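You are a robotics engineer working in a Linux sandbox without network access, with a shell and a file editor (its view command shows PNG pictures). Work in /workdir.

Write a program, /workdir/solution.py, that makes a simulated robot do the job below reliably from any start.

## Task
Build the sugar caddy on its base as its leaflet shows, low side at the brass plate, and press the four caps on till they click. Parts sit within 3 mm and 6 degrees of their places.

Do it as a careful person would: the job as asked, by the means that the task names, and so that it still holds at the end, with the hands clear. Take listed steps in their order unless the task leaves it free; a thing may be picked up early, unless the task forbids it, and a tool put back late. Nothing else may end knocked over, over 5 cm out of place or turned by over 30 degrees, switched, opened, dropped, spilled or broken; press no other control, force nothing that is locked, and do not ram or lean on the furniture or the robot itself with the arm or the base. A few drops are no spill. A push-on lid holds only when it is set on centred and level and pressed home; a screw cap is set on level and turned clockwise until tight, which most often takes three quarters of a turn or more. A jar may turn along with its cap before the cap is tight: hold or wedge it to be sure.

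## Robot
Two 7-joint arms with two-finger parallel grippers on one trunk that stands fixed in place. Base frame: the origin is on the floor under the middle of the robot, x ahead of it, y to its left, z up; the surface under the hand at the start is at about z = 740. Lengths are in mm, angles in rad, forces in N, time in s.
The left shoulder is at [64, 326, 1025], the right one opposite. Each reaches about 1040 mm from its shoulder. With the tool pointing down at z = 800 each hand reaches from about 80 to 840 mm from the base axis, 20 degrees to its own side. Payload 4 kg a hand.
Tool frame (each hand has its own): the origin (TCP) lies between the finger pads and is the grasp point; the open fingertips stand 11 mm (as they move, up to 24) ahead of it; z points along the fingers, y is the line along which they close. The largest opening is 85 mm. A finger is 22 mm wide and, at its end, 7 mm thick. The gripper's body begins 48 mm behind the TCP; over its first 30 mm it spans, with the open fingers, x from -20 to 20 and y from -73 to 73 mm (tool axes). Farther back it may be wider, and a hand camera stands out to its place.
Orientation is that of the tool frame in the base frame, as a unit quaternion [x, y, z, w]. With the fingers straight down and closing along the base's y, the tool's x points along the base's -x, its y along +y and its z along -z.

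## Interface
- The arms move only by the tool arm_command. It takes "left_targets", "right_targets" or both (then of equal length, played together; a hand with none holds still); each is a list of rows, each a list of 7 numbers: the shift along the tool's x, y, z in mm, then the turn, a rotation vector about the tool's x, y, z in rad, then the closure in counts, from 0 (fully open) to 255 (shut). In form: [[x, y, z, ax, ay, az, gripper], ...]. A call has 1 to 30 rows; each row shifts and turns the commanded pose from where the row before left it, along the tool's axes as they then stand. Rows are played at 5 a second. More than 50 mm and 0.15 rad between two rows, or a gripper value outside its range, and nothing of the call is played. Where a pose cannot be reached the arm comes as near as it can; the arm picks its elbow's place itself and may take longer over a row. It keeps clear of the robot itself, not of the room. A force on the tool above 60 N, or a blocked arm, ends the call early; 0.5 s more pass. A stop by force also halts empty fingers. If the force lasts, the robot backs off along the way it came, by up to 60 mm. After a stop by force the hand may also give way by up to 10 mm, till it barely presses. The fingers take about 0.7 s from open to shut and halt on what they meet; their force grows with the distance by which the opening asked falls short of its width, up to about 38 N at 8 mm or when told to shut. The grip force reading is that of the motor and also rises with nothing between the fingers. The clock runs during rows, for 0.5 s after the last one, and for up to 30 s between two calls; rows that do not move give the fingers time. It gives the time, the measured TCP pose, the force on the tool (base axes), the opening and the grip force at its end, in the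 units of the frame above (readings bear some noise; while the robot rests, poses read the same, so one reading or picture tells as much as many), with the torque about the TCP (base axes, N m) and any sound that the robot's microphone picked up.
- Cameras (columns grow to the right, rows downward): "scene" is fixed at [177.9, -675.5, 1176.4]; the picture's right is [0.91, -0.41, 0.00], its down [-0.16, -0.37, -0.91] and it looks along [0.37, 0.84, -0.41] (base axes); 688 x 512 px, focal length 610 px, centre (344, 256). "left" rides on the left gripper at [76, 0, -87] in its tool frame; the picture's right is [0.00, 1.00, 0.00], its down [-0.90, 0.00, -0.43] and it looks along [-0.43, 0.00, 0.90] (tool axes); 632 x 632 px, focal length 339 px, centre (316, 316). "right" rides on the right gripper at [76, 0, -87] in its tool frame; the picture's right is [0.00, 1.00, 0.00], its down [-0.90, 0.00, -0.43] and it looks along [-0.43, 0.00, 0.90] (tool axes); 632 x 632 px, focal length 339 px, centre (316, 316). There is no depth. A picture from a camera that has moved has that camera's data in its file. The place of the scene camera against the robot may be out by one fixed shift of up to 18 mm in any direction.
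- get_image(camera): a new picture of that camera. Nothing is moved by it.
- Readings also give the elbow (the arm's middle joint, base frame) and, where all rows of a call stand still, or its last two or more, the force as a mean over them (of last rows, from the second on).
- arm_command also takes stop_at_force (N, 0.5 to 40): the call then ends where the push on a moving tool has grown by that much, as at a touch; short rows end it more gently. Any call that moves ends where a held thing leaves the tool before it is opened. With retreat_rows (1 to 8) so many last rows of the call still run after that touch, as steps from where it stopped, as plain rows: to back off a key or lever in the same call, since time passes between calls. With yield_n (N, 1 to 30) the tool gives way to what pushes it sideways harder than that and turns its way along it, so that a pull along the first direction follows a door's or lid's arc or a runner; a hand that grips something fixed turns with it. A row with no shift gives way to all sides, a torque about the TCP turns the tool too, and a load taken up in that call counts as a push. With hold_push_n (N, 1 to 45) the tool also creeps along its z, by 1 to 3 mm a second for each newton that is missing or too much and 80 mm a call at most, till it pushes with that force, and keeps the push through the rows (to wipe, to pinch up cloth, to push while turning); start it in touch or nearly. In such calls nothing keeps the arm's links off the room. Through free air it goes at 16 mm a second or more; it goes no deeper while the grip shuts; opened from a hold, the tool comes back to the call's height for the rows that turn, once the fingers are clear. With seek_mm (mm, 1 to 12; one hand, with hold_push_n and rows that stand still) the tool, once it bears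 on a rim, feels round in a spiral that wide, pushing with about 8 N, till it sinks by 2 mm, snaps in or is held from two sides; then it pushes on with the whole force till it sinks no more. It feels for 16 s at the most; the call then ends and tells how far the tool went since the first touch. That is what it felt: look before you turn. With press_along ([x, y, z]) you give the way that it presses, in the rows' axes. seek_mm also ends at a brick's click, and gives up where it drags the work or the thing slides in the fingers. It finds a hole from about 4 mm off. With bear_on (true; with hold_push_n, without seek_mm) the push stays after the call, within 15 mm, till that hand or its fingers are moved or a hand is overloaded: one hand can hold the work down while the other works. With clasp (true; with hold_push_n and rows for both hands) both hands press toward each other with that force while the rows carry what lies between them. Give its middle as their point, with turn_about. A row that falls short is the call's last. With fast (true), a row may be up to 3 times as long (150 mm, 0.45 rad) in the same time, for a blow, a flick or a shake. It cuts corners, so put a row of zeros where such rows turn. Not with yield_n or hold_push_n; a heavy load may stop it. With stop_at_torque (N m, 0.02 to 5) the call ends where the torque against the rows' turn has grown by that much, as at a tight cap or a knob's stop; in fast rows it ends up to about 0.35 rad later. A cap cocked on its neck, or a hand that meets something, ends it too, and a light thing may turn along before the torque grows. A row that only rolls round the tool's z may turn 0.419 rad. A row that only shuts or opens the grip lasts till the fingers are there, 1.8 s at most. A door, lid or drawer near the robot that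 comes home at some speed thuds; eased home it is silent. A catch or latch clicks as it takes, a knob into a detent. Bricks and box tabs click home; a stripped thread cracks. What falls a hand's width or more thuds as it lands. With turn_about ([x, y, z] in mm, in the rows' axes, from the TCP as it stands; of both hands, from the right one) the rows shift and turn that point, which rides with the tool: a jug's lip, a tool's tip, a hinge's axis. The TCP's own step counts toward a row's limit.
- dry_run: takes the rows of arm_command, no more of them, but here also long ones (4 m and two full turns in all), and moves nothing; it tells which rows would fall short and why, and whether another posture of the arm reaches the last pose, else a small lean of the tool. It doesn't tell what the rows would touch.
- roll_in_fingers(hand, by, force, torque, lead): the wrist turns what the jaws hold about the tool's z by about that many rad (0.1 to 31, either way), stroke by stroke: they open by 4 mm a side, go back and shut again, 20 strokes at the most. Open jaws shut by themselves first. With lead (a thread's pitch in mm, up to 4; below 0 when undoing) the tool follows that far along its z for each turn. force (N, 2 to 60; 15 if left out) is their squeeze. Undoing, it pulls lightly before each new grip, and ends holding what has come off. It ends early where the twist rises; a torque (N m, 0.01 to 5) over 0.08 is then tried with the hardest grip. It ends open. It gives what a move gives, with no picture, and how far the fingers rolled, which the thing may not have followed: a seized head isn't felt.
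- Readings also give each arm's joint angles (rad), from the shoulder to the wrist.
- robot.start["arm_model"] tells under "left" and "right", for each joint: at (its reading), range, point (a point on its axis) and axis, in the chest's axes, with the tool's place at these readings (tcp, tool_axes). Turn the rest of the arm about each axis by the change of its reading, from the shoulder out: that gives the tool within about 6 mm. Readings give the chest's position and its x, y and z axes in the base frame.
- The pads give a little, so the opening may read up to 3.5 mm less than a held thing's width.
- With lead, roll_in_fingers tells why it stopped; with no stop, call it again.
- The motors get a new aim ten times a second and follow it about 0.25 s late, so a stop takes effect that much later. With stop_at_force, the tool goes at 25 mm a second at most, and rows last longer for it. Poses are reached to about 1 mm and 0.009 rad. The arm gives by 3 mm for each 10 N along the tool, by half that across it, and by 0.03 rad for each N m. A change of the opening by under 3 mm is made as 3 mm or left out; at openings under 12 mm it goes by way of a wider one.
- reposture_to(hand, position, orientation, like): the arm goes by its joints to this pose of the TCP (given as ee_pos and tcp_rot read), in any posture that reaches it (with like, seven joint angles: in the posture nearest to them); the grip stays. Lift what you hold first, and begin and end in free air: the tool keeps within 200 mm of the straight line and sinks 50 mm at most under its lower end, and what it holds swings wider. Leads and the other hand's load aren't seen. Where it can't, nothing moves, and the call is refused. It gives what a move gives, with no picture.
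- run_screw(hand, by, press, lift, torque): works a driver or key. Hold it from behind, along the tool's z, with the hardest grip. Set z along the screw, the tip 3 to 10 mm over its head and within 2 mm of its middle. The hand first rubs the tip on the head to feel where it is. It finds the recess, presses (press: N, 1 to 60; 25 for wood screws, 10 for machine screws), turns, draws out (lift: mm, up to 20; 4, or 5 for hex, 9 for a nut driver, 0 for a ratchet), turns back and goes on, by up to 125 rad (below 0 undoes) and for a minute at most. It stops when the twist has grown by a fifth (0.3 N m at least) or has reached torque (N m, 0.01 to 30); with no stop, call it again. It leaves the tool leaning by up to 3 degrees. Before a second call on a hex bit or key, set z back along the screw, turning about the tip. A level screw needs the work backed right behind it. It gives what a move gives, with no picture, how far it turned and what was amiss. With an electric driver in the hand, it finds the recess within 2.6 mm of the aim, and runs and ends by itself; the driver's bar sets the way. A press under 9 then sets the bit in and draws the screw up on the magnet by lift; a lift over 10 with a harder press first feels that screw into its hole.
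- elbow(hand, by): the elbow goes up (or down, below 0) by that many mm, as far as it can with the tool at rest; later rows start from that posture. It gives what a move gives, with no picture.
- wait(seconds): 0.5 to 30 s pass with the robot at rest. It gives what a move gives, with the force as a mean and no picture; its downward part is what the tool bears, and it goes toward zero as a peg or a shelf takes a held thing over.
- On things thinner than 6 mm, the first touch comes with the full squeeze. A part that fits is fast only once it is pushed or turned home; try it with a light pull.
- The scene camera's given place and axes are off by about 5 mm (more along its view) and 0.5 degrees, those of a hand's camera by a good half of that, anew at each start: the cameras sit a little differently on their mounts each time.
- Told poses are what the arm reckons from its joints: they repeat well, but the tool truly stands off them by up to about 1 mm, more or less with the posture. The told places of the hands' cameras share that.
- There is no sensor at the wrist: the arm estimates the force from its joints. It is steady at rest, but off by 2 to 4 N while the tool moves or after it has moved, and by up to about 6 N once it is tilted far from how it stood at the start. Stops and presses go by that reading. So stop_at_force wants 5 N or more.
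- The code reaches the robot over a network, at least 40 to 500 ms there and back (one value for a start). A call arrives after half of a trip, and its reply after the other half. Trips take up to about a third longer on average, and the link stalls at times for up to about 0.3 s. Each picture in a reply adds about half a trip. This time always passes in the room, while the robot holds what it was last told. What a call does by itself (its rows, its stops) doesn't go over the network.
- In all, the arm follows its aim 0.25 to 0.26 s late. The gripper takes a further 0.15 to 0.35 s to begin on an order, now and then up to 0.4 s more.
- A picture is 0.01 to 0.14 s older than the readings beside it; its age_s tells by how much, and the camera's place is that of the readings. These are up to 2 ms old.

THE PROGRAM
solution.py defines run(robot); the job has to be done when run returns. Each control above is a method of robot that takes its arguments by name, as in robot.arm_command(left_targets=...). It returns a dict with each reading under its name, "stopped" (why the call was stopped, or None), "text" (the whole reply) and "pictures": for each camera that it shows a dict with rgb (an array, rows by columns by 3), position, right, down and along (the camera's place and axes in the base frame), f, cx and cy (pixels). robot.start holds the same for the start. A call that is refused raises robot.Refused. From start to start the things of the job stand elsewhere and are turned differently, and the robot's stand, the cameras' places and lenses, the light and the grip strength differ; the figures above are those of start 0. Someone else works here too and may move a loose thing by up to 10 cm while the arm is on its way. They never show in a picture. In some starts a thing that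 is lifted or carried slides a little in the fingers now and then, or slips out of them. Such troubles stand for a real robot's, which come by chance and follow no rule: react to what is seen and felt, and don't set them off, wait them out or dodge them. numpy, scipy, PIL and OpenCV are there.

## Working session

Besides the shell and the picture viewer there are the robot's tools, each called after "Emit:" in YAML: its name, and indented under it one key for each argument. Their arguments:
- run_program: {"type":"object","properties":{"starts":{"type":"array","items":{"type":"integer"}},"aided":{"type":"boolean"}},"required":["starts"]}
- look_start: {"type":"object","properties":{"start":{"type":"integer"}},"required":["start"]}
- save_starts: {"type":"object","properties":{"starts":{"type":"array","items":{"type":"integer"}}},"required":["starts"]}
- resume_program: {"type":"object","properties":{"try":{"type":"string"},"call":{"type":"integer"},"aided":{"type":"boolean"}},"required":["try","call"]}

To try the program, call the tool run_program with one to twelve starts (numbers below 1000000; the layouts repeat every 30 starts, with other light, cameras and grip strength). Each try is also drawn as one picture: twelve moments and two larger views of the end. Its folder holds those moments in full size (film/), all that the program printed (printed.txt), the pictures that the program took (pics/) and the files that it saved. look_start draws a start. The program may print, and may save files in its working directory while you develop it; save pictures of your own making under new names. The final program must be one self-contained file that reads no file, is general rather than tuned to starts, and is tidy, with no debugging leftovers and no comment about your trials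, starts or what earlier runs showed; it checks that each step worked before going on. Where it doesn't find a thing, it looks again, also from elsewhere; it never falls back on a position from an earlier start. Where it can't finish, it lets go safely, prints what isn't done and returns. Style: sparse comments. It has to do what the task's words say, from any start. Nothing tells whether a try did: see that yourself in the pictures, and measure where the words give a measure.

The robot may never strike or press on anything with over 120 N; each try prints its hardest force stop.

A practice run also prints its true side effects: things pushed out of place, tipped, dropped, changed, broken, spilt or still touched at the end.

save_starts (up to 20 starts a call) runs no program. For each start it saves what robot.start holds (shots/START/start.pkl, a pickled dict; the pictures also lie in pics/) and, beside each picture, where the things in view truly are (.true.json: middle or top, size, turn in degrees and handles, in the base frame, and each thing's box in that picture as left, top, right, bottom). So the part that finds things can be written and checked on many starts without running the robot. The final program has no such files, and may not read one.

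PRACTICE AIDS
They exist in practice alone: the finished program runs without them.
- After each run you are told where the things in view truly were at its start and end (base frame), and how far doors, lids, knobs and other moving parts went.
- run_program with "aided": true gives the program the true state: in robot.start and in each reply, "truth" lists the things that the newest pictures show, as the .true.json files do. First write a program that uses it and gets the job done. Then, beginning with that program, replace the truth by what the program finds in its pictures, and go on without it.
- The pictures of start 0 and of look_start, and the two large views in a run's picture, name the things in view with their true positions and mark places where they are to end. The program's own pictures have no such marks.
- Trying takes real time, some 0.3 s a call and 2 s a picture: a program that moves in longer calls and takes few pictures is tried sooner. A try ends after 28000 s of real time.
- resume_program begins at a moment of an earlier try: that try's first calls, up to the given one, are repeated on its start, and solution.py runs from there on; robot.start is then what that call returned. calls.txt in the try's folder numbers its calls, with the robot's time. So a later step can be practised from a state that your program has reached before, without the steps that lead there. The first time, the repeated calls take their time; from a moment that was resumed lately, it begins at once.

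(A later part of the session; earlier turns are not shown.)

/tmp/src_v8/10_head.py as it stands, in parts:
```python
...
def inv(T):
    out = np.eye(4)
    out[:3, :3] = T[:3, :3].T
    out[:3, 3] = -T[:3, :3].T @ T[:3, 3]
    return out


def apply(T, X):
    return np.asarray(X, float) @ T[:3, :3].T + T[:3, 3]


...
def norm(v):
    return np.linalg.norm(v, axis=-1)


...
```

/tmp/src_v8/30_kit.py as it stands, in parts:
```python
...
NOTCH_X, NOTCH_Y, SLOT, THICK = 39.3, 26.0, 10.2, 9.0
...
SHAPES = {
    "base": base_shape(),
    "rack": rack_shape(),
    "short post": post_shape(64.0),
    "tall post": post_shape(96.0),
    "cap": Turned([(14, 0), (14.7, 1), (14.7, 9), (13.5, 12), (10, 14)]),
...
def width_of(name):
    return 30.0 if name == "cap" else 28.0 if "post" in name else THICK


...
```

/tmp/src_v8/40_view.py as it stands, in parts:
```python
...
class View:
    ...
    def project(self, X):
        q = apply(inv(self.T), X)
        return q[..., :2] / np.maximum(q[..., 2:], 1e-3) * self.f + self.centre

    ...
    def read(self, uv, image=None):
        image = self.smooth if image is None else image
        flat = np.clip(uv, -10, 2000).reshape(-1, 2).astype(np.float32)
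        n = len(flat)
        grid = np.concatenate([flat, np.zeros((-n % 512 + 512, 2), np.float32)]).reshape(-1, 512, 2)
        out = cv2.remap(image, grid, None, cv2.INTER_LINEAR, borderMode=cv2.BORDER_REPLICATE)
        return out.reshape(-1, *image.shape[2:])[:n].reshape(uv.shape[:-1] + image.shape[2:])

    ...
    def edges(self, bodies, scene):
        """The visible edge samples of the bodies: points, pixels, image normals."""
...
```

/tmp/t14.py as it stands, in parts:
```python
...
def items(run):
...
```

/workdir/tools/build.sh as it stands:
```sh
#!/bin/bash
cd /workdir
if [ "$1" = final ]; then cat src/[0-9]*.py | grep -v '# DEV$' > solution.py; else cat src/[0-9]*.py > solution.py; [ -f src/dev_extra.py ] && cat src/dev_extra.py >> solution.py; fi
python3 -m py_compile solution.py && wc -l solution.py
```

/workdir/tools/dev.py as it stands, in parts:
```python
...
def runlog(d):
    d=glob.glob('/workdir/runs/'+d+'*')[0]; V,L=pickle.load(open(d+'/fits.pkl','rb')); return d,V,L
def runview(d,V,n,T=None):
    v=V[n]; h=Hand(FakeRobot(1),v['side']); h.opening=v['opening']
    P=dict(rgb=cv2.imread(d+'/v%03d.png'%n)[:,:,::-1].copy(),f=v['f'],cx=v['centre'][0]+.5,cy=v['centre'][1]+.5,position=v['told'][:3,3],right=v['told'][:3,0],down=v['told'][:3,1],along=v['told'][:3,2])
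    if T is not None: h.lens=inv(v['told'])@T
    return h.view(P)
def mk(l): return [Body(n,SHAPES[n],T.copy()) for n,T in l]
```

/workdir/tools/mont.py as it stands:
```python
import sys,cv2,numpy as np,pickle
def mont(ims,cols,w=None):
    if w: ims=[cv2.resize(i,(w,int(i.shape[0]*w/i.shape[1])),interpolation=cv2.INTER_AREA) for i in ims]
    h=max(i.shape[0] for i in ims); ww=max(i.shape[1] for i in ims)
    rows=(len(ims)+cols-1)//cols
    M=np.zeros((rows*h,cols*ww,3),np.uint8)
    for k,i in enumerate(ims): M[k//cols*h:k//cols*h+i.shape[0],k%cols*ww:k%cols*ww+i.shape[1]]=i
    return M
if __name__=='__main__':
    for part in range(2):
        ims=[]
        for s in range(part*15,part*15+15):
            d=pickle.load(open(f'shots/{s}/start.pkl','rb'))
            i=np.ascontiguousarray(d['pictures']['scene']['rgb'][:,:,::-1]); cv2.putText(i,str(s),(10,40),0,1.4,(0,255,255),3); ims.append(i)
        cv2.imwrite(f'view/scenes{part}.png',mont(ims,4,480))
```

```bash
cd /workdir; awk '/===== long divider/{n++} n>=2' runs/047_start309/log.txt | grep -v "EVENT.*stopped in\|caddy" | cut -c1-120 | head -120
```

```text
p108 c395 ===== long divider left 0.70 [455.40 364.99 751.94] [0.00 -26.00 0.00] 0.22
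p109 c399 see 0.92 [0.29 -0.09 0.06 | 0.3 -0.1 -1.3]
p110 c401 see 0.91 [-0.34 -0.29 -0.23 | 0.1 -0.0 0.8]
p110 c404 gripped long divider 8.60 [0.40 1.40 0.60] [0.16 -0.11 -0.31 | -1.5 -1.6 -4.4]
p111 c405 load 0 0.86 131 [0.09 0.10 0.06 | 0.0 0.8 -2.5]
p111 c406 SETBACK the long divider slipped out of the fingers 
p114 c421 reposture left True [0.23 0.10 1.00]
p117 c431 base again 0.85
p121 c443 tile 4 263
p125 c453 tile 4 305
p129 c463 fallen long divider 0.73 [445.53 364.60 775.78] 179.85
p129 c466 ===== catch long divider left 2.63 9.00 [-29.55 0.00 3.16] 30.13
p130 c467 see 0.90 200 [-0.08 0.27 0.14 | -0.0 -0.1 -0.5]
p130 c470 gripped long divider 8.60 [0.30 0.00 3.30] [0.31 -0.53 0.09 | 6.2 -0.0 -0.6]
p130 c471 aside 1.73 [489.77 31.04 1011.57] True
p131 c478 offered 0.84 386 [0.72 0.67 1.03 | -5.8 -26.9 2.5]
p132 c480 offered 0.81 770 [-3.91 -0.07 0.25 | -6.3 22.1 5.9]
p132 c483 taken 8.60 [-2.30 2.80 -0.50] [-0.47 0.10 -0.21 | 1.3 -2.9 -3.1]
p133 c487 load 0 0.63 134 [-0.29 -0.02 0.48 | -0.1 10.8 -1.3]
p133 c489 reposture left True [-2.74 -0.52 -1.44]
p134 c496 load 0 0.59 129 [0.03 -0.20 3.41 | -0.1 0.1 -0.1]
p134 c496 load 15 0.52 136 [-0.00 -0.29 9.96 | -0.1 0.6 0.8]
p135 c499 load 0 0.57 128 [-0.02 -0.23 4.59 | -0.2 1.2 -0.0]
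p135 c499 load 15 0.47 139 [-0.01 -0.30 8.56 | -0.2 0.9 0.8]
p136 c501 load 0 0.56 129 [-0.01 -0.19 3.47 | -0.2 0.6 0.2]
p136 c501 load 15 0.47 139 [-0.01 -0.29 9.21 | -0.2 1.0 0.8]
p136 c501 align [-0.37 0.94 0.70 | 2.2 6.4 -1.4]
p137 c503 load 0 0.55 131 [-0.00 -0.18 3.20 | -0.2 0.5 0.1]
p137 c503 load 15 0.48 139 [-0.00 -0.29 9.05 | -0.2 0.9 0.8]
p137 c503 align [-0.09 -0.02 1.54 | 2.9 6.8 -1.6]
p137 c504 down 20.36 [-1.50 0.10 0.60]
p138 c506 load 0 0.60 129 [1.28 -0.04 0.95 | -0.1 -105.6 1.6]
p138 c506 load 15 0.57 126 [1.17 -0.06 12.72 | -0.1 -84.5 1.0]
p138 c506 SETBACK the long divider caught on an edge and tipped in the fingers 
p139 c508 load 0 0.59 130 [0.80 -0.06 -1.39 | -0.1 -80.4 1.2]
p139 c508 load 15 0.58 135 [0.80 -0.05 11.16 | -0.0 -63.1 1.1]
p139 c508 aside 2.51 [509.82 -263.64 751.36] False
p140 c511 load 0 0.47 134 [-0.33 -0.11 -5.67 | -0.1 -32.8 0.4]
p140 c511 load 15 0.46 144 [-0.58 0.01 3.62 | -0.1 4.0 1.4]
p140 c513 set down [1.50 0.63 13.90] [-1.20 0.80 1.10]
p140 c513 SETBACK the long divider cannot be put down 
p141 c515 load 0 0.57 146 [0.15 0.04 -1.11 | 0.2 -135.5 1.2]
p141 c515 load 15 0.52 139 [1.51 -0.01 9.03 | 0.0 -72.3 0.6]
p147 c536 base again 0.78
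p147 c536 aside 2.59 [509.92 -167.64 751.32] False
p148 c541 load 0 0.48 137 [-0.63 -0.09 -5.33 | -0.1 -26.3 0.4]
p148 c541 load 15 0.43 144 [-0.96 -0.02 3.51 | -0.1 23.6 0.6]
p148 c543 set down [0.00 -0.45 12.65] [-0.50 0.80 -0.60]
p148 c543 SETBACK the long divider cannot be put down 
p149 c545 load 0 0.56 131 [0.09 0.03 -2.74 | -0.1 -81.0 1.3]
p149 c545 load 15 0.50 134 [-0.37 0.02 6.39 | -0.1 -7.2 1.0]
p149 c545 aside 3.49 [509.92 -167.64 751.32] False
p150 c548 load 0 0.49 138 [-0.54 -0.13 -9.35 | -0.1 -36.0 0.7]
p150 c548 load 15 0.48 144 [0.33 -0.12 1.44 | -0.1 -10.9 0.0]
p150 c550 set down [0.42 0.08 -2.82] [0.60 -0.30 1.00]
p150 c556 reposture right True [-1.49 0.18 -0.96]
p153 c569 reposture right True [0.40 0.16 1.25]
p156 c579 base again 0.84
p156 c579 ===== long divider left 0 [510.26 -167.38 752.00] [0.00 -26.00 0.00] 0.40
p157 c583 see 0.88 [0.71 -0.03 -0.08 | 0.2 -0.0 4.7]
p158 c585 see 0.84 [0.64 -0.48 -0.04 | 0.1 0.0 -0.0]
p158 c588 gripped long divider 8.60 [1.30 0.50 -2.00] [0.20 0.42 0.31 | -1.4 0.7 5.4]
p159 c589 load 0 0.79 122 [0.26 0.05 0.02 | -0.1 0.0 2.2]
p160 c595 load 0 0.73 117 [0.03 0.05 2.86 | 0.0 -0.2 0.2]
p160 c595 load 15 0.72 119 [0.01 0.06 16.03 | -0.0 0.9 0.1]
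p161 c598 load 0 0.73 119 [0.01 0.11 2.32 | -0.0 -0.3 0.5]
p161 c598 load 15 0.73 119 [-0.00 0.10 16.11 | -0.0 1.2 0.2]
p162 c600 load 0 0.74 118 [0.00 0.11 2.95 | -0.0 0.1 0.6]
p162 c600 load 15 0.72 119 [-0.00 0.10 16.11 | -0.0 1.1 0.2]
p162 c600 align [-0.71 -0.28 -1.10 | -1.9 1.3 1.1]
p163 c602 load 0 0.76 118 [-0.00 0.12 3.01 | -0.1 0.1 0.7]
p163 c602 load 15 0.73 119 [-0.02 0.11 16.45 | -0.0 1.4 0.4]
p163 c602 align [-0.14 -0.84 -1.27 | -2.0 1.6 0.7]
p164 c604 load 0 0.75 117 [-0.01 0.10 2.90 | -0.1 0.1 0.5]
p164 c604 load 15 0.73 119 [-0.01 0.11 16.13 | -0.0 1.2 0.2]
p164 c604 align [0.31 0.00 -1.55 | 4.4 -2.1 0.8]
p164 c605 down 20.45 [1.00 1.50 1.40]
p165 c607 load 0 0.75 114 [-0.92 0.10 0.66 | -0.0 161.6 -0.5]
p165 c607 load 15 0.71 122 [-2.32 0.11 13.44 | -0.0 192.7 -0.5]
p165 c607 SETBACK the long divider caught on an edge and tipped in the fingers 
p166 c609 load 0 0.75 117 [0.13 0.08 1.44 | -0.1 147.4 -0.8]
p166 c609 load 15 0.68 132 [-4.31 0.10 12.38 | -0.1 209.3 -0.4]
p166 c609 aside 2.06 [455.41 316.99 751.86] False
p167 c612 load 0 0.80 112 [-0.39 0.08 8.05 | 0.1 60.3 0.0]
p167 c612 load 15 0.45 140 [-1.17 -0.37 0.11 | -0.2 6.8 1.9]
p167 c614 set down [1.66 -0.56 10.17] [-0.20 1.20 -2.00]
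p167 c614 SETBACK the long divider cannot be put down 
p168 c616 load 0 0.75 117 [0.25 0.07 4.95 | -0.0 50.6 -0.2]
p168 c616 load 15 0.72 124 [-1.30 0.10 15.43 | 0.0 116.7 0.5]
p174 c637 base again 0.76
p174 c637 aside 2.44 [455.39 412.99 752.02] False
p174 c639 reposture right True [0.24 0.10 1.01]
p175 c643 load 0 0.75 117 [0.70 0.03 5.70 | 0.1 42.5 -0.8]
p175 c643 load 15 0.46 133 [1.39 -0.31 -0.29 | -0.0 -3.7 1.5]
p175 c645 set down [1.04 0.59 5.00] [-0.30 0.90 0.90]
p175 c647 ===== long divider left 0.67 [455.52 412.66 752.00] [0.00 -26.00 0.00] 0.40
p176 c651 see 0.90 [2.60 0.79 -0.05 | -0.0 0.1 4.1]
p177 c653 see 0.79 [1.33 -0.07 0.07 | 0.1 -0.1 -1.2]
p177 c656 gripped long divider 8.60 [0.10 0.60 0.40] [-0.10 -0.20 -0.48 | -0.5 0.7 -1.8]
p178 c657 load 0 0.78 123 [0.46 0.08 -0.05 | -0.0 -1.5 -1.7]
p179 c663 load 0 0.77 120 [0.09 -0.05 1.00 | 0.0 -0.9 0.5]
p179 c663 load 15 0.77 122 [0.01 -0.04 15.51 | 0.0 0.9 0.6]
p180 c666 load 0 0.73 119 [-0.03 -0.11 2.47 | -0.2 0.7 1.5]
p180 c666 load 15 0.74 122 [-0.02 -0.04 14.50 | -0.1 1.3 1.6]
p181 c668 load 0 0.73 122 [0.00 -0.04 0.22 | -0.1 -0.2 1.6]
p181 c668 load 15 0.74 123 [0.01 -0.03 12.46 | -0.1 0.6 1.0]
p181 c668 align [-0.06 -0.16 2.31 | 1.7 0.1 -4.7]
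p182 c670 load 0 0.73 122 [-0.01 -0.06 0.38 | -0.1 -0.1 1.6]
p182 c670 load 15 0.74 123 [-0.01 -0.03 12.46 | -0.1 0.8 0.9]
p182 c670 align [-0.26 -0.17 1.24 | 1.4 0.7 -0.3]
p182 c671 down 26.65 [1.20 0.50 1.10]
p183 c673 load 0 0.78 121 [0.72 -0.09 1.53 | -0.2 78.9 1.0]
p183 c673 load 15 0.73 129 [-0.52 -0.06 14.08 | -0.1 105.4 1.3]
p183 c673 SETBACK the long divider caught on an edge and tipped in the fingers 
p184 c675 load 0 0.85 120 [1.44 -0.12 2.53 | -0.2 50.3 0.7]
p184 c675 load 15 0.76 128 [0.09 -0.06 13.84 | -0.1 101.1 1.3]
p184 c675 aside 2.42 [455.43 268.99 751.79] False
p185 c678 load 0 0.77 120 [0.72 -0.18 5.19 | 0.1 21.9 0.5]
p185 c678 load 15 0.79 131 [-1.03 0.07 12.43 | -0.2 65.6 0.7]
p185 c680 set down [1.12 -0.65 9.85] [1.50 1.00 -2.30]
```

```bash
cd /workdir; for d in runs/04[5-7]_start*; do awk -v d=$(basename $d) '/=====/{name=$4" "$5" "$6} / down /&&!/set down/{ if ($4>8) printf "%s %s %s left %s\n", d, $1, name, $4 }' $d/log.txt; done
```

```text
045_start19 p80 end board right left 51.29
045_start20 p98 long divider left left 12.40
045_start20 p103 long divider left left 23.35
045_start20 p106 long divider left left 26.38
045_start20 p137 sloped divider right left 20.16
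045_start22 p18 short post right left 8.75
046_start27 p139 sloped divider right left 24.35
046_start27 p164 sloped divider right left 19.61
046_start27 p169 sloped divider right left 12.35
046_start27 p174 sloped divider right left 11.14
046_start29 p56 tall post right left 8.23
047_start300 p23 short post left left 9.45
047_start301 p102 sloped divider left left 55.77
047_start301 p107 sloped divider left left 56.00
047_start301 p114 sloped divider left left 52.34
047_start301 p117 sloped divider left left the
047_start303 p105 sloped divider right left 26.19
047_start303 p121 sloped divider right left 22.65
047_start303 p125 sloped divider right left 55.82
047_start303 p129 sloped divider right left 55.39
047_start306 p99 sloped divider right left 19.74
047_start307 p68 end board left left 50.45
047_start307 p85 end board left left 49.56
047_start307 p88 end board left left the
047_start307 p121 long divider left left 33.08
047_start309 p137 catch long divider left 20.36
047_start309 p140 catch long divider left the
047_start309 p148 catch long divider left the
047_start309 p164 long divider left left 20.45
047_start309 p167 long divider left left the
047_start309 p182 long divider left left 26.65
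047_start309 p185 long divider left left the
047_start310 p41 tall post left left 12.02
```

```bash
cd /workdir; python3 tools/fits.py 047_start309 0.85 3 122: 127: 128: 130 134 157
```

```text
(no output)
```

View /workdir/view/a.png

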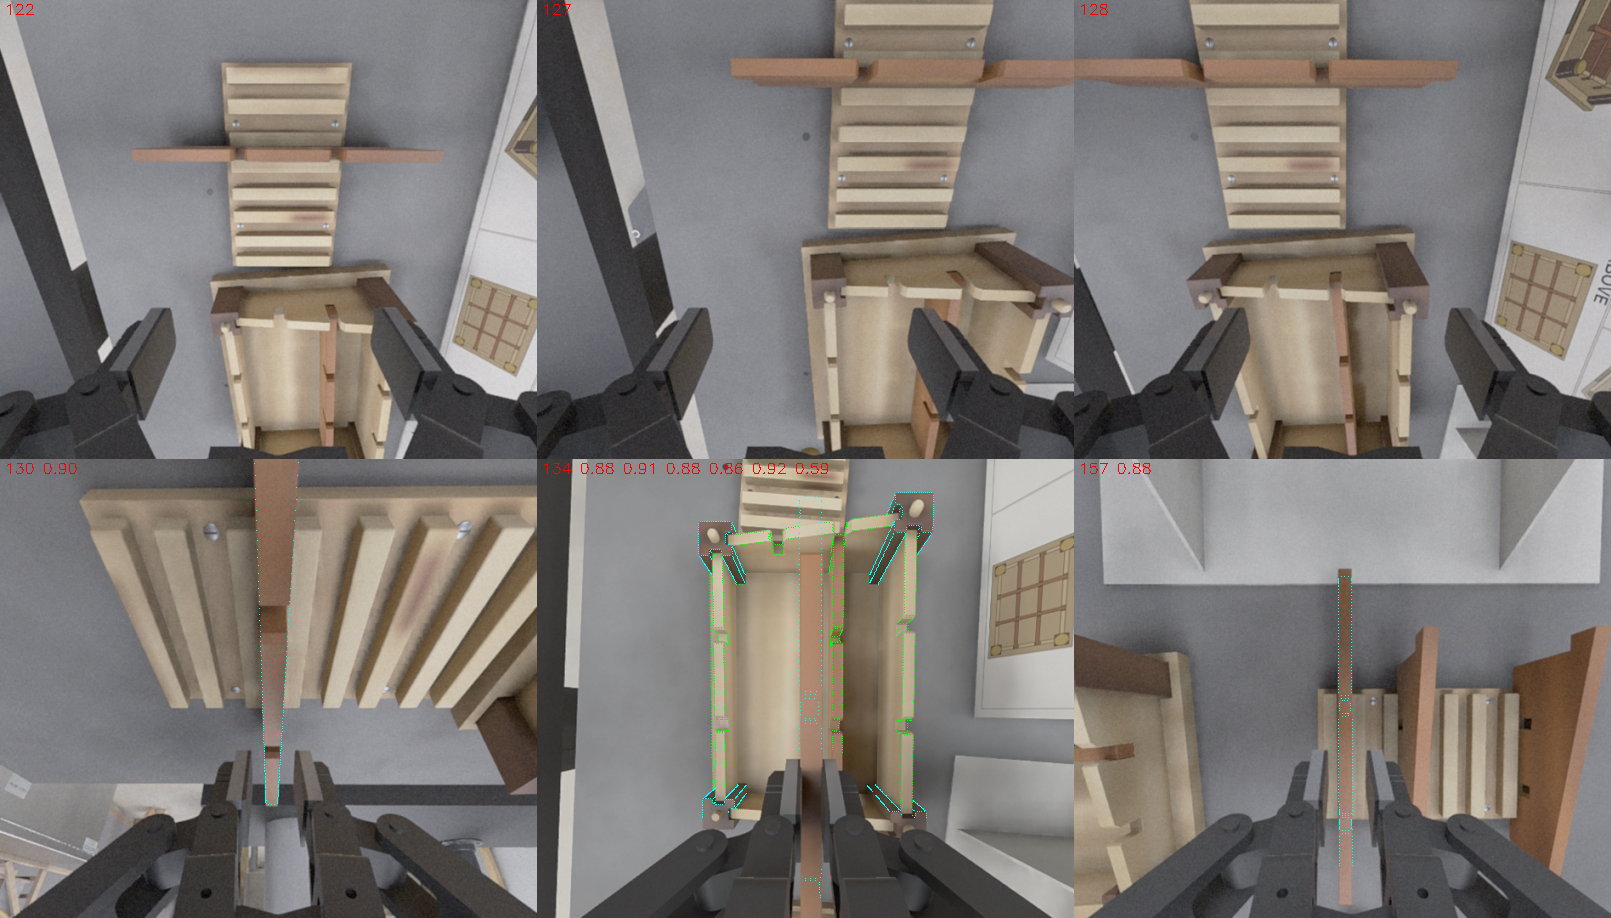

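```bash
cd /workdir; awk '/===== end board/{n++} n>=1' runs/047_start307/log.txt | grep -v "EVENT.*stopped in" | cut -c1-120 | head -75; echo; awk '/===== sloped/{n++} n>=1' runs/047_start301/log.txt | grep -v "EVENT.*stopped in\|caddy" | cut -c1-120 | head -75
```

```text
p61 c219 ===== end board left 2.82 [611.14 -118.22 750.63] [118.00 0.00 0.00] 0.22
p62 c223 see 0.87 [4.40 1.66 0.09 | -0.1 0.1 1.1]
p63 c225 see 0.82 [0.58 0.06 0.34 | 0.6 -0.0 0.4]
p63 c228 gripped end board 9.30 [-0.40 0.20 1.90] [-0.43 -0.35 1.36 | 0.9 -1.6 7.2]
p64 c229 load 0 0.39 97 [0.05 -0.33 0.07 | -0.0 0.1 0.5]
p65 c235 caddy 0.95 2038 [0.13 0.44 0.78 | -0.3 1.2 -0.6]
p65 c235 load 0 0.62 80 [0.05 0.13 8.31 | -0.1 -0.7 -0.2]
p65 c235 load 15 0.35 117 [-0.10 -0.43 -1.12 | 0.0 -0.0 0.8]
p66 c238 caddy 0.94 701 [0.73 0.26 1.39 | 1.8 1.7 0.2]
p66 c238 load 0 0.60 80 [0.03 0.26 8.33 | -0.2 -1.2 -1.1]
p66 c238 load 15 0.38 118 [-0.01 -0.39 -2.89 | 0.1 0.2 0.9]
p67 c240 caddy 0.94 496 [-0.26 -0.50 -0.33 | 0.3 0.6 0.3]
p67 c240 load 0 0.54 92 [-0.02 0.19 1.34 | -0.1 0.4 -0.3]
p67 c240 load 15 0.36 118 [-0.00 -0.38 -2.81 | -0.0 -0.0 0.5]
p67 c240 align [0.03 -0.31 6.60 | -5.1 -2.5 -1.6]
p68 c242 caddy 0.94 573 [0.23 0.15 0.29 | 0.2 0.5 -0.0]
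p68 c242 load 0 0.54 92 [-0.04 0.18 1.11 | -0.2 0.3 -0.3]
p68 c242 load 15 0.39 117 [-0.04 -0.37 -2.72 | 0.0 0.0 0.6]
p68 c242 align [-0.09 -0.19 -0.36 | -4.7 -1.9 -1.3]
p68 c243 down 50.45 [-0.90 -0.30 1.40]
p69 c245 load 0 0.84 73 [3.97 0.17 2.71 | -0.0 -27.5 -0.4]
p69 c245 load 15 0.57 102 [-6.02 0.20 17.17 | -0.1 5.1 -0.1]
p69 c245 SETBACK the end board caught on an edge and tipped in the fingers 
p70 c247 load 0 0.72 78 [0.57 0.28 7.18 | -0.2 -18.5 -0.9]
p70 c247 load 15 0.60 99 [-5.35 0.31 20.77 | -0.2 9.3 -0.5]
p70 c247 aside 2.11 [555.10 367.16 750.51] False
p71 c250 load 0 0.84 72 [3.70 0.34 3.50 | -0.1 -18.0 -0.7]
p71 c250 load 15 0.32 117 [-1.02 -0.18 0.53 | -0.2 -5.8 -0.5]
p71 c252 set down [0.34 -0.42 2.15] [-0.40 0.70 0.00]
p74 c267 reposture left True [1.29 -0.45 1.49]
p77 c277 base again 0.86
p77 c277 ===== end board left 1.34 [554.52 367.79 752.00] [118.00 0.00 0.00] 0.40
p77 c280 reposture right True [-0.06 0.10 0.68]
p78 c284 see 0.97 [-0.75 -0.19 0.12 | -0.0 -0.1 7.4]
p79 c286 see 0.90 [0.04 0.02 0.06 | -0.0 -0.0 1.6]
p79 c289 gripped end board 9.00 [-0.70 0.50 2.10] [0.52 0.22 0.63 | -1.4 -3.3 -2.8]
p80 c290 load 0 0.91 77 [0.12 0.05 -0.06 | -0.2 -1.1 1.0]
p81 c296 caddy 0.94 2019 [1.98 0.08 0.93 | -1.7 1.6 0.1]
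p81 c296 load 0 0.83 80 [0.08 0.06 -0.45 | -0.3 -0.2 -0.8]
p81 c296 load 15 0.83 80 [0.25 0.01 9.82 | 0.1 -0.4 -0.6]
p82 c299 caddy 0.94 772 [0.58 -0.16 0.88 | 0.7 0.4 -0.3]
p82 c299 load 0 0.86 80 [0.04 0.04 -0.43 | -0.3 -0.5 0.5]
p82 c299 load 15 0.86 80 [0.08 0.05 12.65 | -0.2 -0.0 0.5]
p83 c301 caddy 0.88 574 [0.15 -0.09 0.18 | 0.6 0.3 0.3]
p83 c301 load 0 0.85 80 [0.04 0.05 -0.50 | -0.3 -0.4 0.7]
p83 c301 load 15 0.85 80 [0.07 0.05 13.09 | -0.2 0.1 0.6]
p83 c301 align [-0.95 0.56 0.40 | 0.8 5.2 0.1]
p84 c303 caddy 0.90 590 [-0.04 0.20 -0.15 | 0.6 0.5 1.1]
p84 c303 load 0 0.87 81 [0.05 -0.08 -0.47 | -0.0 -0.5 -0.8]
p84 c303 load 15 0.82 80 [0.10 0.06 12.03 | -0.2 -0.3 0.6]
p84 c303 align [0.54 -0.58 0.39 | 0.3 -4.7 2.0]
p85 c305 caddy 0.89 590 [-0.21 -0.15 0.11 | 0.9 0.5 -0.8]
p85 c305 load 0 0.85 80 [0.04 0.02 -0.50 | -0.3 -0.4 0.4]
p85 c305 load 15 0.85 81 [0.08 0.04 12.67 | -0.2 0.1 0.5]
p85 c305 align [-0.24 -0.14 0.24 | -0.3 -4.2 0.1]
p85 c306 down 49.56 [0.30 0.70 2.00]
p86 c308 load 0 0.90 95 [0.79 -0.04 -4.33 | -0.1 52.7 -0.7]
p86 c308 load 15 0.89 95 [0.80 -0.04 10.61 | -0.1 53.0 -0.7]
p86 c308 SETBACK the end board caught on an edge and tipped in the fingers 
p87 c310 load 0 0.95 78 [-0.33 -0.03 1.98 | -0.1 -31.2 -0.5]
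p87 c310 load 15 0.90 95 [0.81 -0.05 10.59 | -0.0 53.9 -0.8]
p87 c310 aside 2.43 [554.81 463.16 750.46] False
p88 c313 load 0 0.91 78 [0.10 0.02 -0.36 | -0.0 0.7 -1.0]
p88 c313 load 15 0.88 94 [0.72 0.02 10.49 | 0.1 45.6 -0.6]
p88 c315 set down [0.51 0.23 15.16] [1.00 0.10 0.90]
p88 c315 SETBACK the end board cannot be put down 
p89 c317 load 0 0.82 88 [1.83 0.02 -2.23 | -0.2 64.5 -0.3]
p89 c317 load 15 0.82 88 [1.86 0.02 12.69 | -0.2 65.9 -0.3]
p95 c338 base again 0.76
p95 c338 aside 3.29 [554.81 463.16 750.46] False
p95 c340 reposture right True [0.13 0.10 0.89]
p96 c344 load 0 0.89 80 [0.07 -0.07 -0.60 | 0.1 -1.8 0.6]
p96 c344 load 15 0.88 86 [0.58 -0.05 11.04 | -0.0 36.2 0.5]
p96 c346 set down [0.31 0.42 3.01] [-0.40 -0.60 1.10]
p96 c348 ===== end board left 0.88 [554.54 462.51 752.00] [118.00 0.00 0.00] 0.40

p95 c354 ===== sloped divider left 0.84 [459.20 -115.32 751.59] [-39.30 0.00 0.00] 0.22
p96 c358 see 0.96 [1.94 -0.12 -0.07 | -0.0 0.3 -0.0]
p97 c360 see 0.95 [-0.90 0.27 -0.33 | -0.0 0.0 -1.2]
p97 c363 gripped sloped divider 8.80 [-1.20 -1.50 1.90] [-0.23 -0.07 -0.59 | -2.1 -1.6 1.3]
p98 c364 load 0 0.90 74 [0.65 0.41 0.05 | -0.3 0.3 -1.6]
p99 c370 load 0 0.92 74 [0.03 -0.05 -1.02 | -0.3 -0.4 -1.6]
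p99 c370 load 15 0.85 76 [-0.00 -0.20 10.97 | -0.4 0.1 -1.6]
p100 c373 load 0 0.92 74 [0.00 -0.01 0.28 | -0.4 -0.3 -2.2]
p100 c373 load 15 0.90 75 [-0.00 -0.15 12.26 | -0.4 0.1 -1.7]
p101 c375 load 0 0.92 73 [0.01 -0.03 -0.04 | -0.4 -0.3 -1.8]
p101 c375 load 15 0.91 75 [0.01 -0.16 12.00 | -0.4 0.1 -1.7]
p101 c375 align [1.05 0.39 0.40 | 0.8 -6.8 -1.4]
p102 c377 load 0 0.92 73 [0.01 -0.07 -0.44 | -0.3 -0.4 -1.5]
p102 c377 load 15 0.85 75 [0.01 -0.18 11.76 | -0.4 0.1 -1.7]
p102 c377 align [-0.23 -0.37 1.42 | 0.7 -6.4 -1.6]
p102 c378 down 55.77 [-0.20 -1.40 -3.00]
p103 c380 load 0 0.96 73 [-0.96 0.02 2.60 | -0.2 2.0 -0.9]
p103 c380 load 15 0.96 73 [-1.07 -0.02 16.88 | -0.3 12.0 -1.3]
p104 c381 load 0 0.96 73 [-0.87 0.03 2.94 | -0.1 0.2 -0.7]
p104 c381 load 15 0.85 73 [0.01 -0.14 14.37 | -0.1 0.5 -0.6]
p105 c383 load 0 0.94 73 [-0.89 0.02 2.84 | -0.2 0.1 -0.9]
p105 c383 load 15 0.86 73 [-0.14 -0.16 14.24 | -0.2 0.5 -0.6]
p105 c383 align [0.71 0.32 0.42 | -0.4 -1.9 -1.7]
p106 c385 load 0 0.93 71 [0.66 -0.01 1.80 | -0.2 0.1 -0.8]
p106 c385 load 15 0.84 73 [-0.09 -0.16 14.06 | -0.2 0.5 -0.6]
p106 c385 align [1.27 0.16 1.64 | 0.1 -2.2 -1.9]
p107 c387 load 0 0.91 71 [0.49 -0.02 1.51 | -0.1 0.1 -0.4]
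p107 c387 load 15 0.90 73 [-0.34 -0.10 15.06 | -0.2 0.6 -0.6]
p107 c387 align [-0.10 0.20 1.40 | 0.3 -2.2 -1.6]
p107 c388 down 56.00 [-1.10 -1.40 -1.50]
p108 c390 load 0 0.95 73 [-0.83 0.04 2.57 | -0.2 12.7 -0.9]
p108 c390 load 15 0.93 70 [3.85 -0.07 14.36 | -0.3 35.3 -1.5]
p109 c391 load 0 0.94 73 [-0.97 0.03 2.64 | -0.1 0.2 -0.5]
p109 c391 load 15 0.83 71 [1.33 -0.11 14.45 | -0.1 0.7 -0.4]
p110 c393 load 0 0.96 73 [-0.97 0.01 2.60 | -0.1 0.2 -0.5]
p110 c393 load 15 0.82 69 [3.19 -0.16 13.39 | -0.1 0.6 -0.5]
p110 c393 align [-0.21 -0.07 0.13 | -3.9 -1.1 4.9]
p111 c395 load 0 0.89 70 [1.31 -0.03 1.51 | -0.1 0.1 -0.5]
p111 c395 load 15 0.83 67 [1.12 -0.15 13.66 | -0.1 0.5 -0.5]
p111 c395 align [2.48 -0.18 0.65 | 0.2 -7.7 2.6]
p112 c397 load 0 0.90 70 [1.75 0.02 2.10 | -0.1 0.2 -0.6]
p112 c397 load 15 0.84 71 [1.49 -0.13 14.27 | -0.1 0.6 -0.5]
p112 c397 align [0.90 -0.24 0.53 | -0.1 -7.9 2.7]
p113 c399 load 0 0.91 70 [1.69 0.02 2.08 | -0.1 0.2 -0.5]
p113 c399 load 15 0.83 71 [0.91 -0.13 14.27 | -0.1 0.6 -0.4]
p113 c399 align [1.00 -0.19 0.69 | -0.1 -8.2 2.8]
p114 c401 load 0 0.93 69 [1.73 0.01 1.96 | -0.1 0.2 -0.6]
p114 c401 load 15 0.88 71 [1.05 -0.10 14.65 | -0.1 0.7 -0.4]
p114 c401 align [0.07 -0.36 0.44 | -0.2 -8.5 2.9]
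p114 c402 down 52.34 [-0.40 0.50 -1.10]
p115 c404 load 0 0.92 70 [2.71 0.03 2.72 | -0.2 91.4 -1.0]
p115 c404 load 15 0.86 75 [-2.07 0.04 18.94 | -0.2 100.0 -1.3]
p115 c404 SETBACK the sloped divider caught on an edge and tipped in the fingers 
p116 c406 load 0 0.94 72 [1.50 0.05 2.90 | -0.2 92.2 -1.3]
p116 c406 load 15 0.94 73 [1.33 0.01 17.24 | -0.4 101.7 -1.8]
p116 c406 aside 2.14 [406.17 369.23 751.20] False
p117 c409 load 0 0.87 69 [1.58 0.08 4.28 | 0.2 40.5 0.7]
p117 c409 load 15 0.62 79 [-1.73 -0.62 9.19 | 0.3 29.7 1.8]
p117 c411 set down [0.64 0.38 17.33] [-0.30 -0.20 -0.90]
p117 c411 SETBACK the sloped divider cannot be put down 
p118 c413 load 0 0.93 70 [0.92 -0.06 4.45 | -0.3 87.5 -1.2]
p118 c413 load 15 0.88 72 [-0.35 -0.08 19.20 | -0.3 98.4 -1.7]
p118 c413 aside 2.28 [406.20 417.23 751.21] False
p119 c416 load 0 0.91 71 [0.16 0.08 3.87 | -0.1 22.5 -0.6]
p119 c416 load 15 0.89 70 [1.79 0.01 16.71 | -0.3 43.3 -1.3]
p119 c418 set down [0.21 -0.49 5.25] [0.70 -0.90 -0.70]
p122 c433 reposture left True [1.26 -0.38 1.55]
p125 c443 base again 0.77
p125 c443 ===== sloped divider left 0.98 [459.28 -211.32 751.60] [-39.30 0.00 0.00] 0.22
p126 c449 see 0.96 [1.69 0.35 0.21 | -0.3 0.3 -2.0]
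p127 c451 see 0.93 [0.63 -0.28 -0.02 | 0.0 0.0 0.5]
p127 c454 gripped sloped divider 8.80 [-0.50 -0.20 0.90] [-0.65 0.58 -0.07 | 3.7 -3.5 3.7]
p128 c455 load 0 0.96 75 [-0.64 0.43 0.09 | -0.4 0.6 -2.3]
p129 c461 load 0 0.89 76 [-0.05 0.02 -0.17 | -0.3 -0.4 -1.3]
p129 c461 load 15 0.83 78 [0.00 -0.26 9.28 | -0.4 0.1 -1.5]
```

```bash
cd /workdir; sed -n 372,384p runs/047_start301/calls.txt | cut -c1-200; grep "c378 EVENT" runs/047_start301/log.txt; cat tools/resume.py | head -50; cat tools/case.sh; grep -h "true-believed" runs/038_start13/log.txt | head -5; python3 tools/fits.py 047_start301 1.25 2 98 102
```

```text
372 571.0 s arm_command
373 571.2 s get_image
374 573.0 s arm_command
375 573.2 s get_image
376 574.8 s arm_command
377 575.0 s get_image
378 579.0 s arm_command
379 581.7 s arm_command
380 581.9 s get_image
381 582.4 s get_image
382 583.7 s arm_command
383 583.9 s get_image
384 585.5 s arm_command
p102 c378 EVENT 579.00 None stopped in row 15 (left hand): the force on the tool changed by as much as was asked; the commanded pose now l 8.80 40.10 [457.00 212.60 882.30] [330.30 -539.90 1060.60]
# usage: resume.py RUN PICTURE [extra.py]: builds a solution.py that goes on from the state after that picture
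import subprocess,base64,zlib
exec(open('/workdir/tools/dev.py').read())
d,V,L=runlog(sys.argv[1]); n=int(sys.argv[2]); st=int(d.split('start')[-1])
l=[l for l in L if l['n']<=n and l['bodies'][0][0]=='base' and len(l['scene'])>1][-1]
lens={s:[v['lens'] for v in V if v['side']==s][-1] for s in('left','right')}
r=FakeRobot(st).start
state=dict(caddy=[(a,T.tolist()) for a,T in l['bodies']],rest=[(a,T.tolist()) for a,T in l['scene']],lens={k:v.tolist() for k,v in lens.items()},
           arm_model={s:{'point':np.array(r['arm_model'][s]['point']).tolist()} for s in lens},chest=list(map(float,r['chest position'])))
subprocess.run(['/workdir/tools/build.sh'])
code='''
_STATE = %r
def _resumed(self, attempt):
    bodies = [Body(n, SHAPES[n], np.array(T)) for n, T in _STATE["caddy"]]
    self.base, self.built = bodies[0], bodies[1:]
    rest = [Body(n, SHAPES[n], np.array(T)) for n, T in _STATE["rest"]]
    self.racks = [b for b in rest if b.name == "rack"]; self.loose = [b for b in rest if b.name != "rack"]
    self.rack_x = max(r.T[0, 3] for r in self.racks)
    for h in self.hands:
        h.lens = np.array(_STATE["lens"][h.side]); h.closure = int(np.clip(255 - 3 * h.opening, 0, 255))
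    for b in self.built:
        ps = [s for s in STEPS if s[0] == b.name][0][1]
        b.place = min(ps, key=lambda p: norm((self.base.T @ p)[:3, 3] - b.T[:3, 3]))
        b.checked = b.clicked = True
    _hook(self)
def _hook(job): pass
Job.find_kit = _resumed
_init = Job.__init__
def _init2(self, robot):
    robot.start["arm_model"] = _STATE["arm_model"]; robot.start["chest position"] = _STATE["chest"]
    _init(self, robot)
Job.__init__ = _init2
_ALL = STEPS
''' % state
if len(sys.argv)>3: code+=open(sys.argv[3]).read()
open('/workdir/solution.py','a').write(code)
#!/bin/bash
# usage: case.sh RUN PICTURE HOOK CASE
cd /workdir; cp $3 /tmp/hh.py; echo "_CASE=$4" >> /tmp/hh.py; python3 tools/resume.py $1 $2 /tmp/hh.py
p28 c112 true-believed [1.79 0.09 0.34] tilt 0 believed 0.2
p29 c114 true-believed [1.80 -0.70 -1.50] tilt 0 believed 0.2
p34 c134 true-believed [-0.70 -0.56 0.53] tilt 1 believed 0.1
p35 c136 true-believed [0.64 -0.31 -0.39] tilt 1 believed 0.2
p49 c196 true-believed [-0.93 -0.53 20.73] tilt 0 believed 0.2
```

View /workdir/view/a.png

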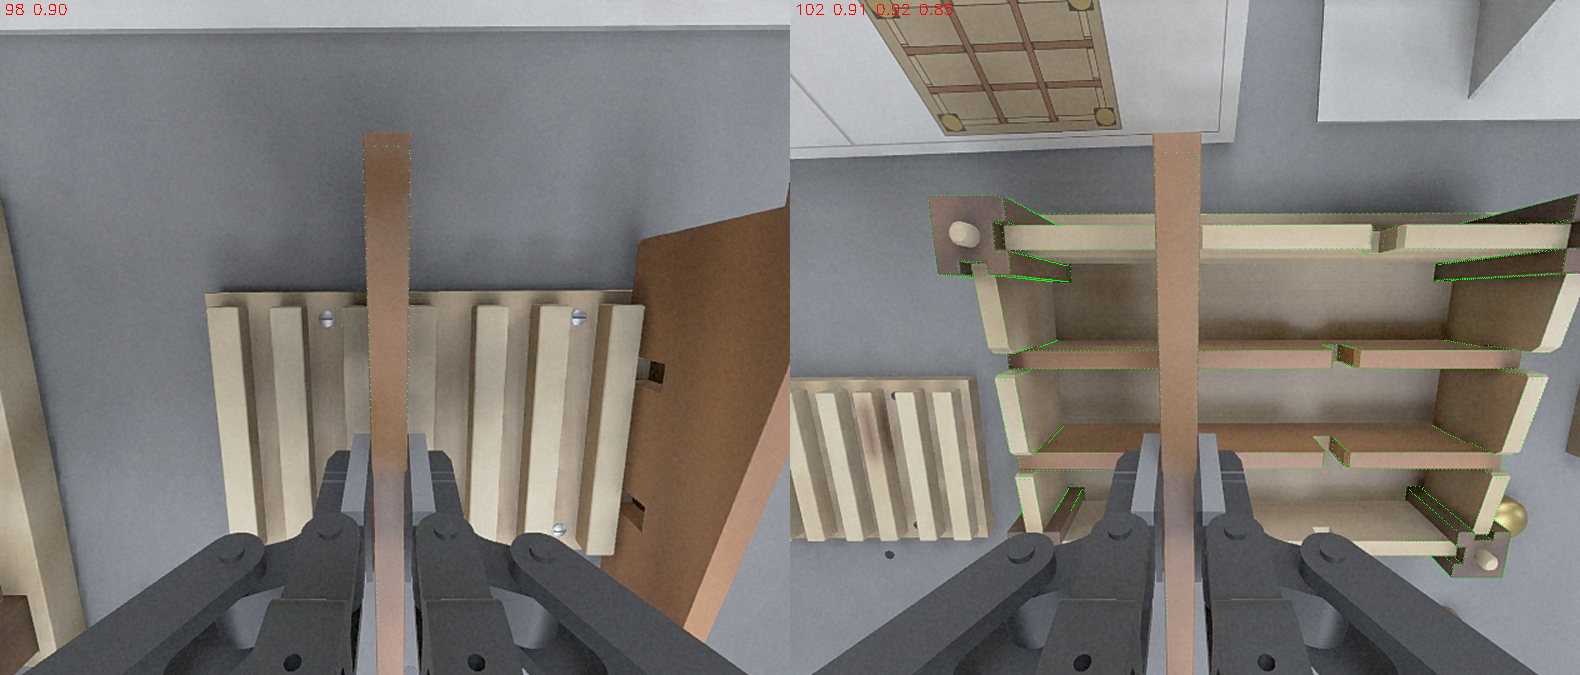

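```bash
cd /workdir; cat tools/dev.py | head -40; cat > /tmp/t31.py <<'EOF'
exec(open('/workdir/tools/dev.py').read())
import glob,re,collections
res=collections.defaultdict(list)
for d0 in sorted(glob.glob('/workdir/runs/04[5-7]_start*')):
    d,V,L=runlog(d0.split('/')[-1])
    for l in L:
        name=l['bodies'][0][0]
        if len(l['bodies'])==1 and width_of(name)==THICK and name in SHAPES and name not in('base','rack') and tuple(np.round(l['sigma'][:3],2))==(1.0,0.3,0.3):
            v=runview(d,V,l['n'],l['T']); b=mk(l['bodies'])[0]; T0=l['before'][0]; b.T=T0
            X,uv,nn=v.edges([b],[]); q=apply(inv(T0),X)
            far=np.sign(apply(inv(T0),v.T[:3,3])[0]); end=(abs(q[:,1])<4)&(q[:,0]*far>b.shape.high[0]-1)
            if not end.any(): res[name].append('  --'); continue
            ds=np.arange(-7,7.01,.1); sc=[]
            for s in ds:
                u=v.project(X[end]+T0[:3,0]*far*s); sc.append(norm(v.read(u+nn[end]*.5)-v.read(u-nn[end]*.5)).mean())
            s=ds[np.argmax(sc)]; fitted=(inv(T0)@l['bodies'][0][1])[0,3]*far
            res[name].append('%s%s%+.1f/%+.1f'%(d0.split('start')[-1],'^' if far>0 else 'v',s,fitted))
for k,v in res.items(): print(k,' '.join(v))
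EOF
python3 /tmp/t31.py
```

```text
import glob,sys,pickle,json,time
sys.path.insert(0,'/workdir/tools')
from mont import mont
for _f in sorted(glob.glob('/workdir/src/[0-8]*.py')): exec(compile(open(_f).read(),_f,'exec'))
np.set_printoptions(precision=3,suppress=True,linewidth=170)
def cam_T(P):
    T=np.eye(4); T[:3,:3]=Rotation.from_matrix(np.array([P['right'],P['down'],P['along']]).T).as_matrix(); T[:3,3]=P['position']; return T
def tool_T(d,h):
    T=np.eye(4); T[:3,:3]=Rotation.from_quat(d[h+'_tcp_rot']).as_matrix(); T[:3,3]=d[h+'_ee_pos']; return T
def load(f):
    P,d=pickle.load(open(f,'rb')); b=np.zeros((632,632),bool); b[365:]=True
    v=View(P,cam_T(P),b); v.d=d; return v
def draw(v,bodies,scene=(),sc=2,crop=None,gam=0.7,pad=25):
    im=cv2.resize(np.ascontiguousarray((255*(v.rgb[:,:,::-1]/255.)**gam).astype(np.uint8)),None,fx=sc,fy=sc,interpolation=cv2.INTER_CUBIC)
    X,uv,n=v.edges(bodies,scene)
    for p in (uv+0.5)*sc-0.5: cv2.circle(im,(int(round(p[0])),int(round(p[1]))),0 if sc<2.5 else 1,(0,255,0),-1)
    if crop is True and len(uv):
        a=np.maximum(uv.min(0)-pad,0)*sc; b=(uv.max(0)+pad)*sc; im=im[int(a[1]):int(b[1]),int(a[0]):int(b[0])]
    elif crop: im=im[int(crop[1]*sc):int(crop[3]*sc),int(crop[0]*sc):int(crop[2]*sc)]
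    return np.ascontiguousarray(im)
def resid(v,bodies,scene=()):
    X,uv,n=v.edges(bodies,scene); slope,light=v.profiles(uv,n,3)
    a,b,c=slope[:,:-2],slope[:,1:-1],slope[:,2:]
    at=np.arange(-5,6)*.5+0.25*(c-a)/np.maximum(2*b-a-c,1e-6)
    w=edge_weight(b,light[:,1:-1])*((b>a)&(b>=c)); k=(w*b/(1+(at/2)**2)).argmax(1); i=np.arange(len(X))
    return X,uv,n,at[i,k],w[i,k]*uncrowded(uv,n)
class FakeRobot:
    class Refused(Exception): pass
    def __init__(s,n): s.start=pickle.load(open(f'/workdir/shots/{n%30}/start.pkl','rb'))
def truth(n):
    T={}
    for c in ('scene','left','right'):
        for t in json.load(open(f'/workdir/shots/{n%30}/pics/000_{c}.true.json'))['things']: T[(t['name'],tuple(t['centre']))]=t
    return list(T.values())
NAMES={'caddy base':'base','low front board':'front board','tall back board':'back board','sloped end board':'end board','brass post cap':'cap'}
def true_bodies(n):
    out=[]
    for t in truth(n):
        k=NAMES.get(t['name'],t['name'])
        if k in SHAPES: out.append(Body(k,SHAPES[k],shift(*t['centre'][:2],t['foot_top_z'][k=='base'],np.radians(t['yaw']))))
front board   -- 18^-0.1/-0.1 19^+0.8/+0.7 20^+0.1/+0.8 21^-0.1/-0.0 22v+0.4/+0.1 23^-0.3/-0.5   -- 25^-0.3/-0.2 26^-0.1/-0.2 27^+1.2/+0.2 27v-0.7/-0.7 28^+0.2/-0.0 29^+0.2/-0.1 300^+0.3/+0.0 301^+0.1/-0.1   -- 303^+2.7/-0.2 304^-0.6/-0.6 305^-0.0/-0.1 306^+0.3/-0.5 307^+0.1/-0.9 308^-0.0/-0.3 309^-0.2/-0.3 310^+0.1/-0.1 311^-0.4/-0.4
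back board 15^-0.0/-0.1 18^-0.7/-0.7 19^+0.4/-0.3 20^-0.4/-0.4 21^-0.8/-0.8 22^+0.6/+0.4 23^+0.1/+0.0 24^+1.2/+0.8 25^-0.7/-0.7 26^+1.0/+0.4 27^+0.3/+0.3 28^+0.6/+0.4 29^+0.4/+0.2 300^+1.0/+0.8 301^-0.2/-0.3   -- 303^+1.3/-0.5 304^-0.5/-0.5 305^-0.2/-0.2 306^+0.4/-0.3 307^+6.7/+0.4 308^-0.4/-0.5 309^-0.7/-0.7 310^-0.1/-0.4 311^-0.9/-0.9
end board 15^-1.4/+1.3 15^-1.2/+1.2 18^-1.8/-1.0 18^-1.0/-0.1 19^-1.5/+0.7 19^-1.3/+1.1 20^-1.4/-0.3 20^-1.4/-0.8 21^+0.4/+0.2 21^-0.4/-0.4 22^-0.1/-0.0 22^-0.6/-0.5 23^-1.6/-0.9 23^-0.2/+0.0 24^-0.2/-0.3 24^+0.3/+0.3 25^-0.6/+0.3 25^-0.9/+0.1 26^+0.1/+0.1 26^+0.3/+0.4 27^-1.6/-1.7 27^-0.3/-0.4 28^-0.0/-0.1 28^-0.5/-0.5 29^-0.3/-0.9 29^-0.4/-0.4 300^+0.7/+0.7 300^-0.5/+0.0 301^+0.6/+0.2 301^-0.3/-0.5 302^-0.5/-0.4 302^+0.2/+0.2 303^+0.6/+0.6 303^-1.3/-1.4 304^-0.9/+0.3 304^-1.2/-0.3 305v-0.1/+0.5 305v-0.5/-0.2 305^-1.6/-0.6 306^-0.7/-0.9 306^-0.2/-0.2 307^-6.0/-0.0 307v-0.3/-0.2 307v+0.1/+0.3 307^+0.2/+0.1 308^-1.3/-0.5 308^-0.9/+0.5 309^-1.3/-1.3 309^-0.2/+0.4 310^-0.9/-0.7 310^-0.7/-0.6 311v+0.5/-0.0 311^-0.2/+0.2
long divider   --   --   -- 18^+4.0/+0.6   --   --   --   -- 20^+0.4/+0.2   -- 21^+0.1/+0.5   -- 22^+0.7/-0.2   -- 23^+0.1/+0.3   --   --   --   --   -- 26^+0.6/-0.2   --   --   --   -- 28^+0.5/+0.1   --   --   -- 300^+1.9/+1.1   -- 301v-0.1/-0.5   --   --   -- 303^+1.5/-1.5   -- 304^-0.2/-0.1   --   --   -- 306^+1.3/+0.2   --   -- 307^+5.2/-0.6   -- 308^+0.4/+0.2   --   -- 309^+3.4/-0.3 309^-0.7/-0.5   -- 310^-0.2/-0.4   -- 311v-0.3/-0.3
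sloped divider 15^-0.6/-0.6 15^+0.3/+0.3 18^-0.8/-0.8 18^+0.2/+0.2 19^-0.6/-0.6 19^-1.6/-1.6 20^-0.1/-0.1 20^-0.6/-0.6 21^+0.4/+0.4 21^-0.3/-0.3 22^-0.2/-0.2 22^-0.4/-0.4 23^-0.1/-0.1 23^+0.4/+0.4 24^+1.7/-0.4 24^+0.6/+0.6 25^-0.5/-0.4 25^-0.0/+0.0 26^+0.7/+0.7 26^+0.7/+0.7 27^+1.9/-0.5 27^+1.5/-0.2 27^-0.2/-0.1 27^+0.4/+0.4 28^-0.9/-0.9 28^+0.6/+0.6 29^-0.5/-0.5 29^-0.1/-0.1 300^+1.3/+1.3 300^-1.0/-1.0 301^+1.7/-0.6 301^+0.7/+0.7 301^-0.1/-0.1 302^+0.2/+0.3 302^+0.1/+0.1 303^-3.2/-0.0 303^+1.5/-0.3 303^-0.4/-0.4 303^-0.6/-0.6 304^-1.2/-1.1 304^-0.2/-0.2 305^-1.2/-1.1 305^-0.3/-0.3 306^-0.6/-0.6 306^+0.4/+0.4 307v-0.0/-0.1 307v+0.6/+0.6 308^-0.3/-0.3 308^+0.3/+0.3 310^-1.0/-1.0 310^-0.4/-0.4 311^+0.1/+0.1 311^-0.9/-0.9
```

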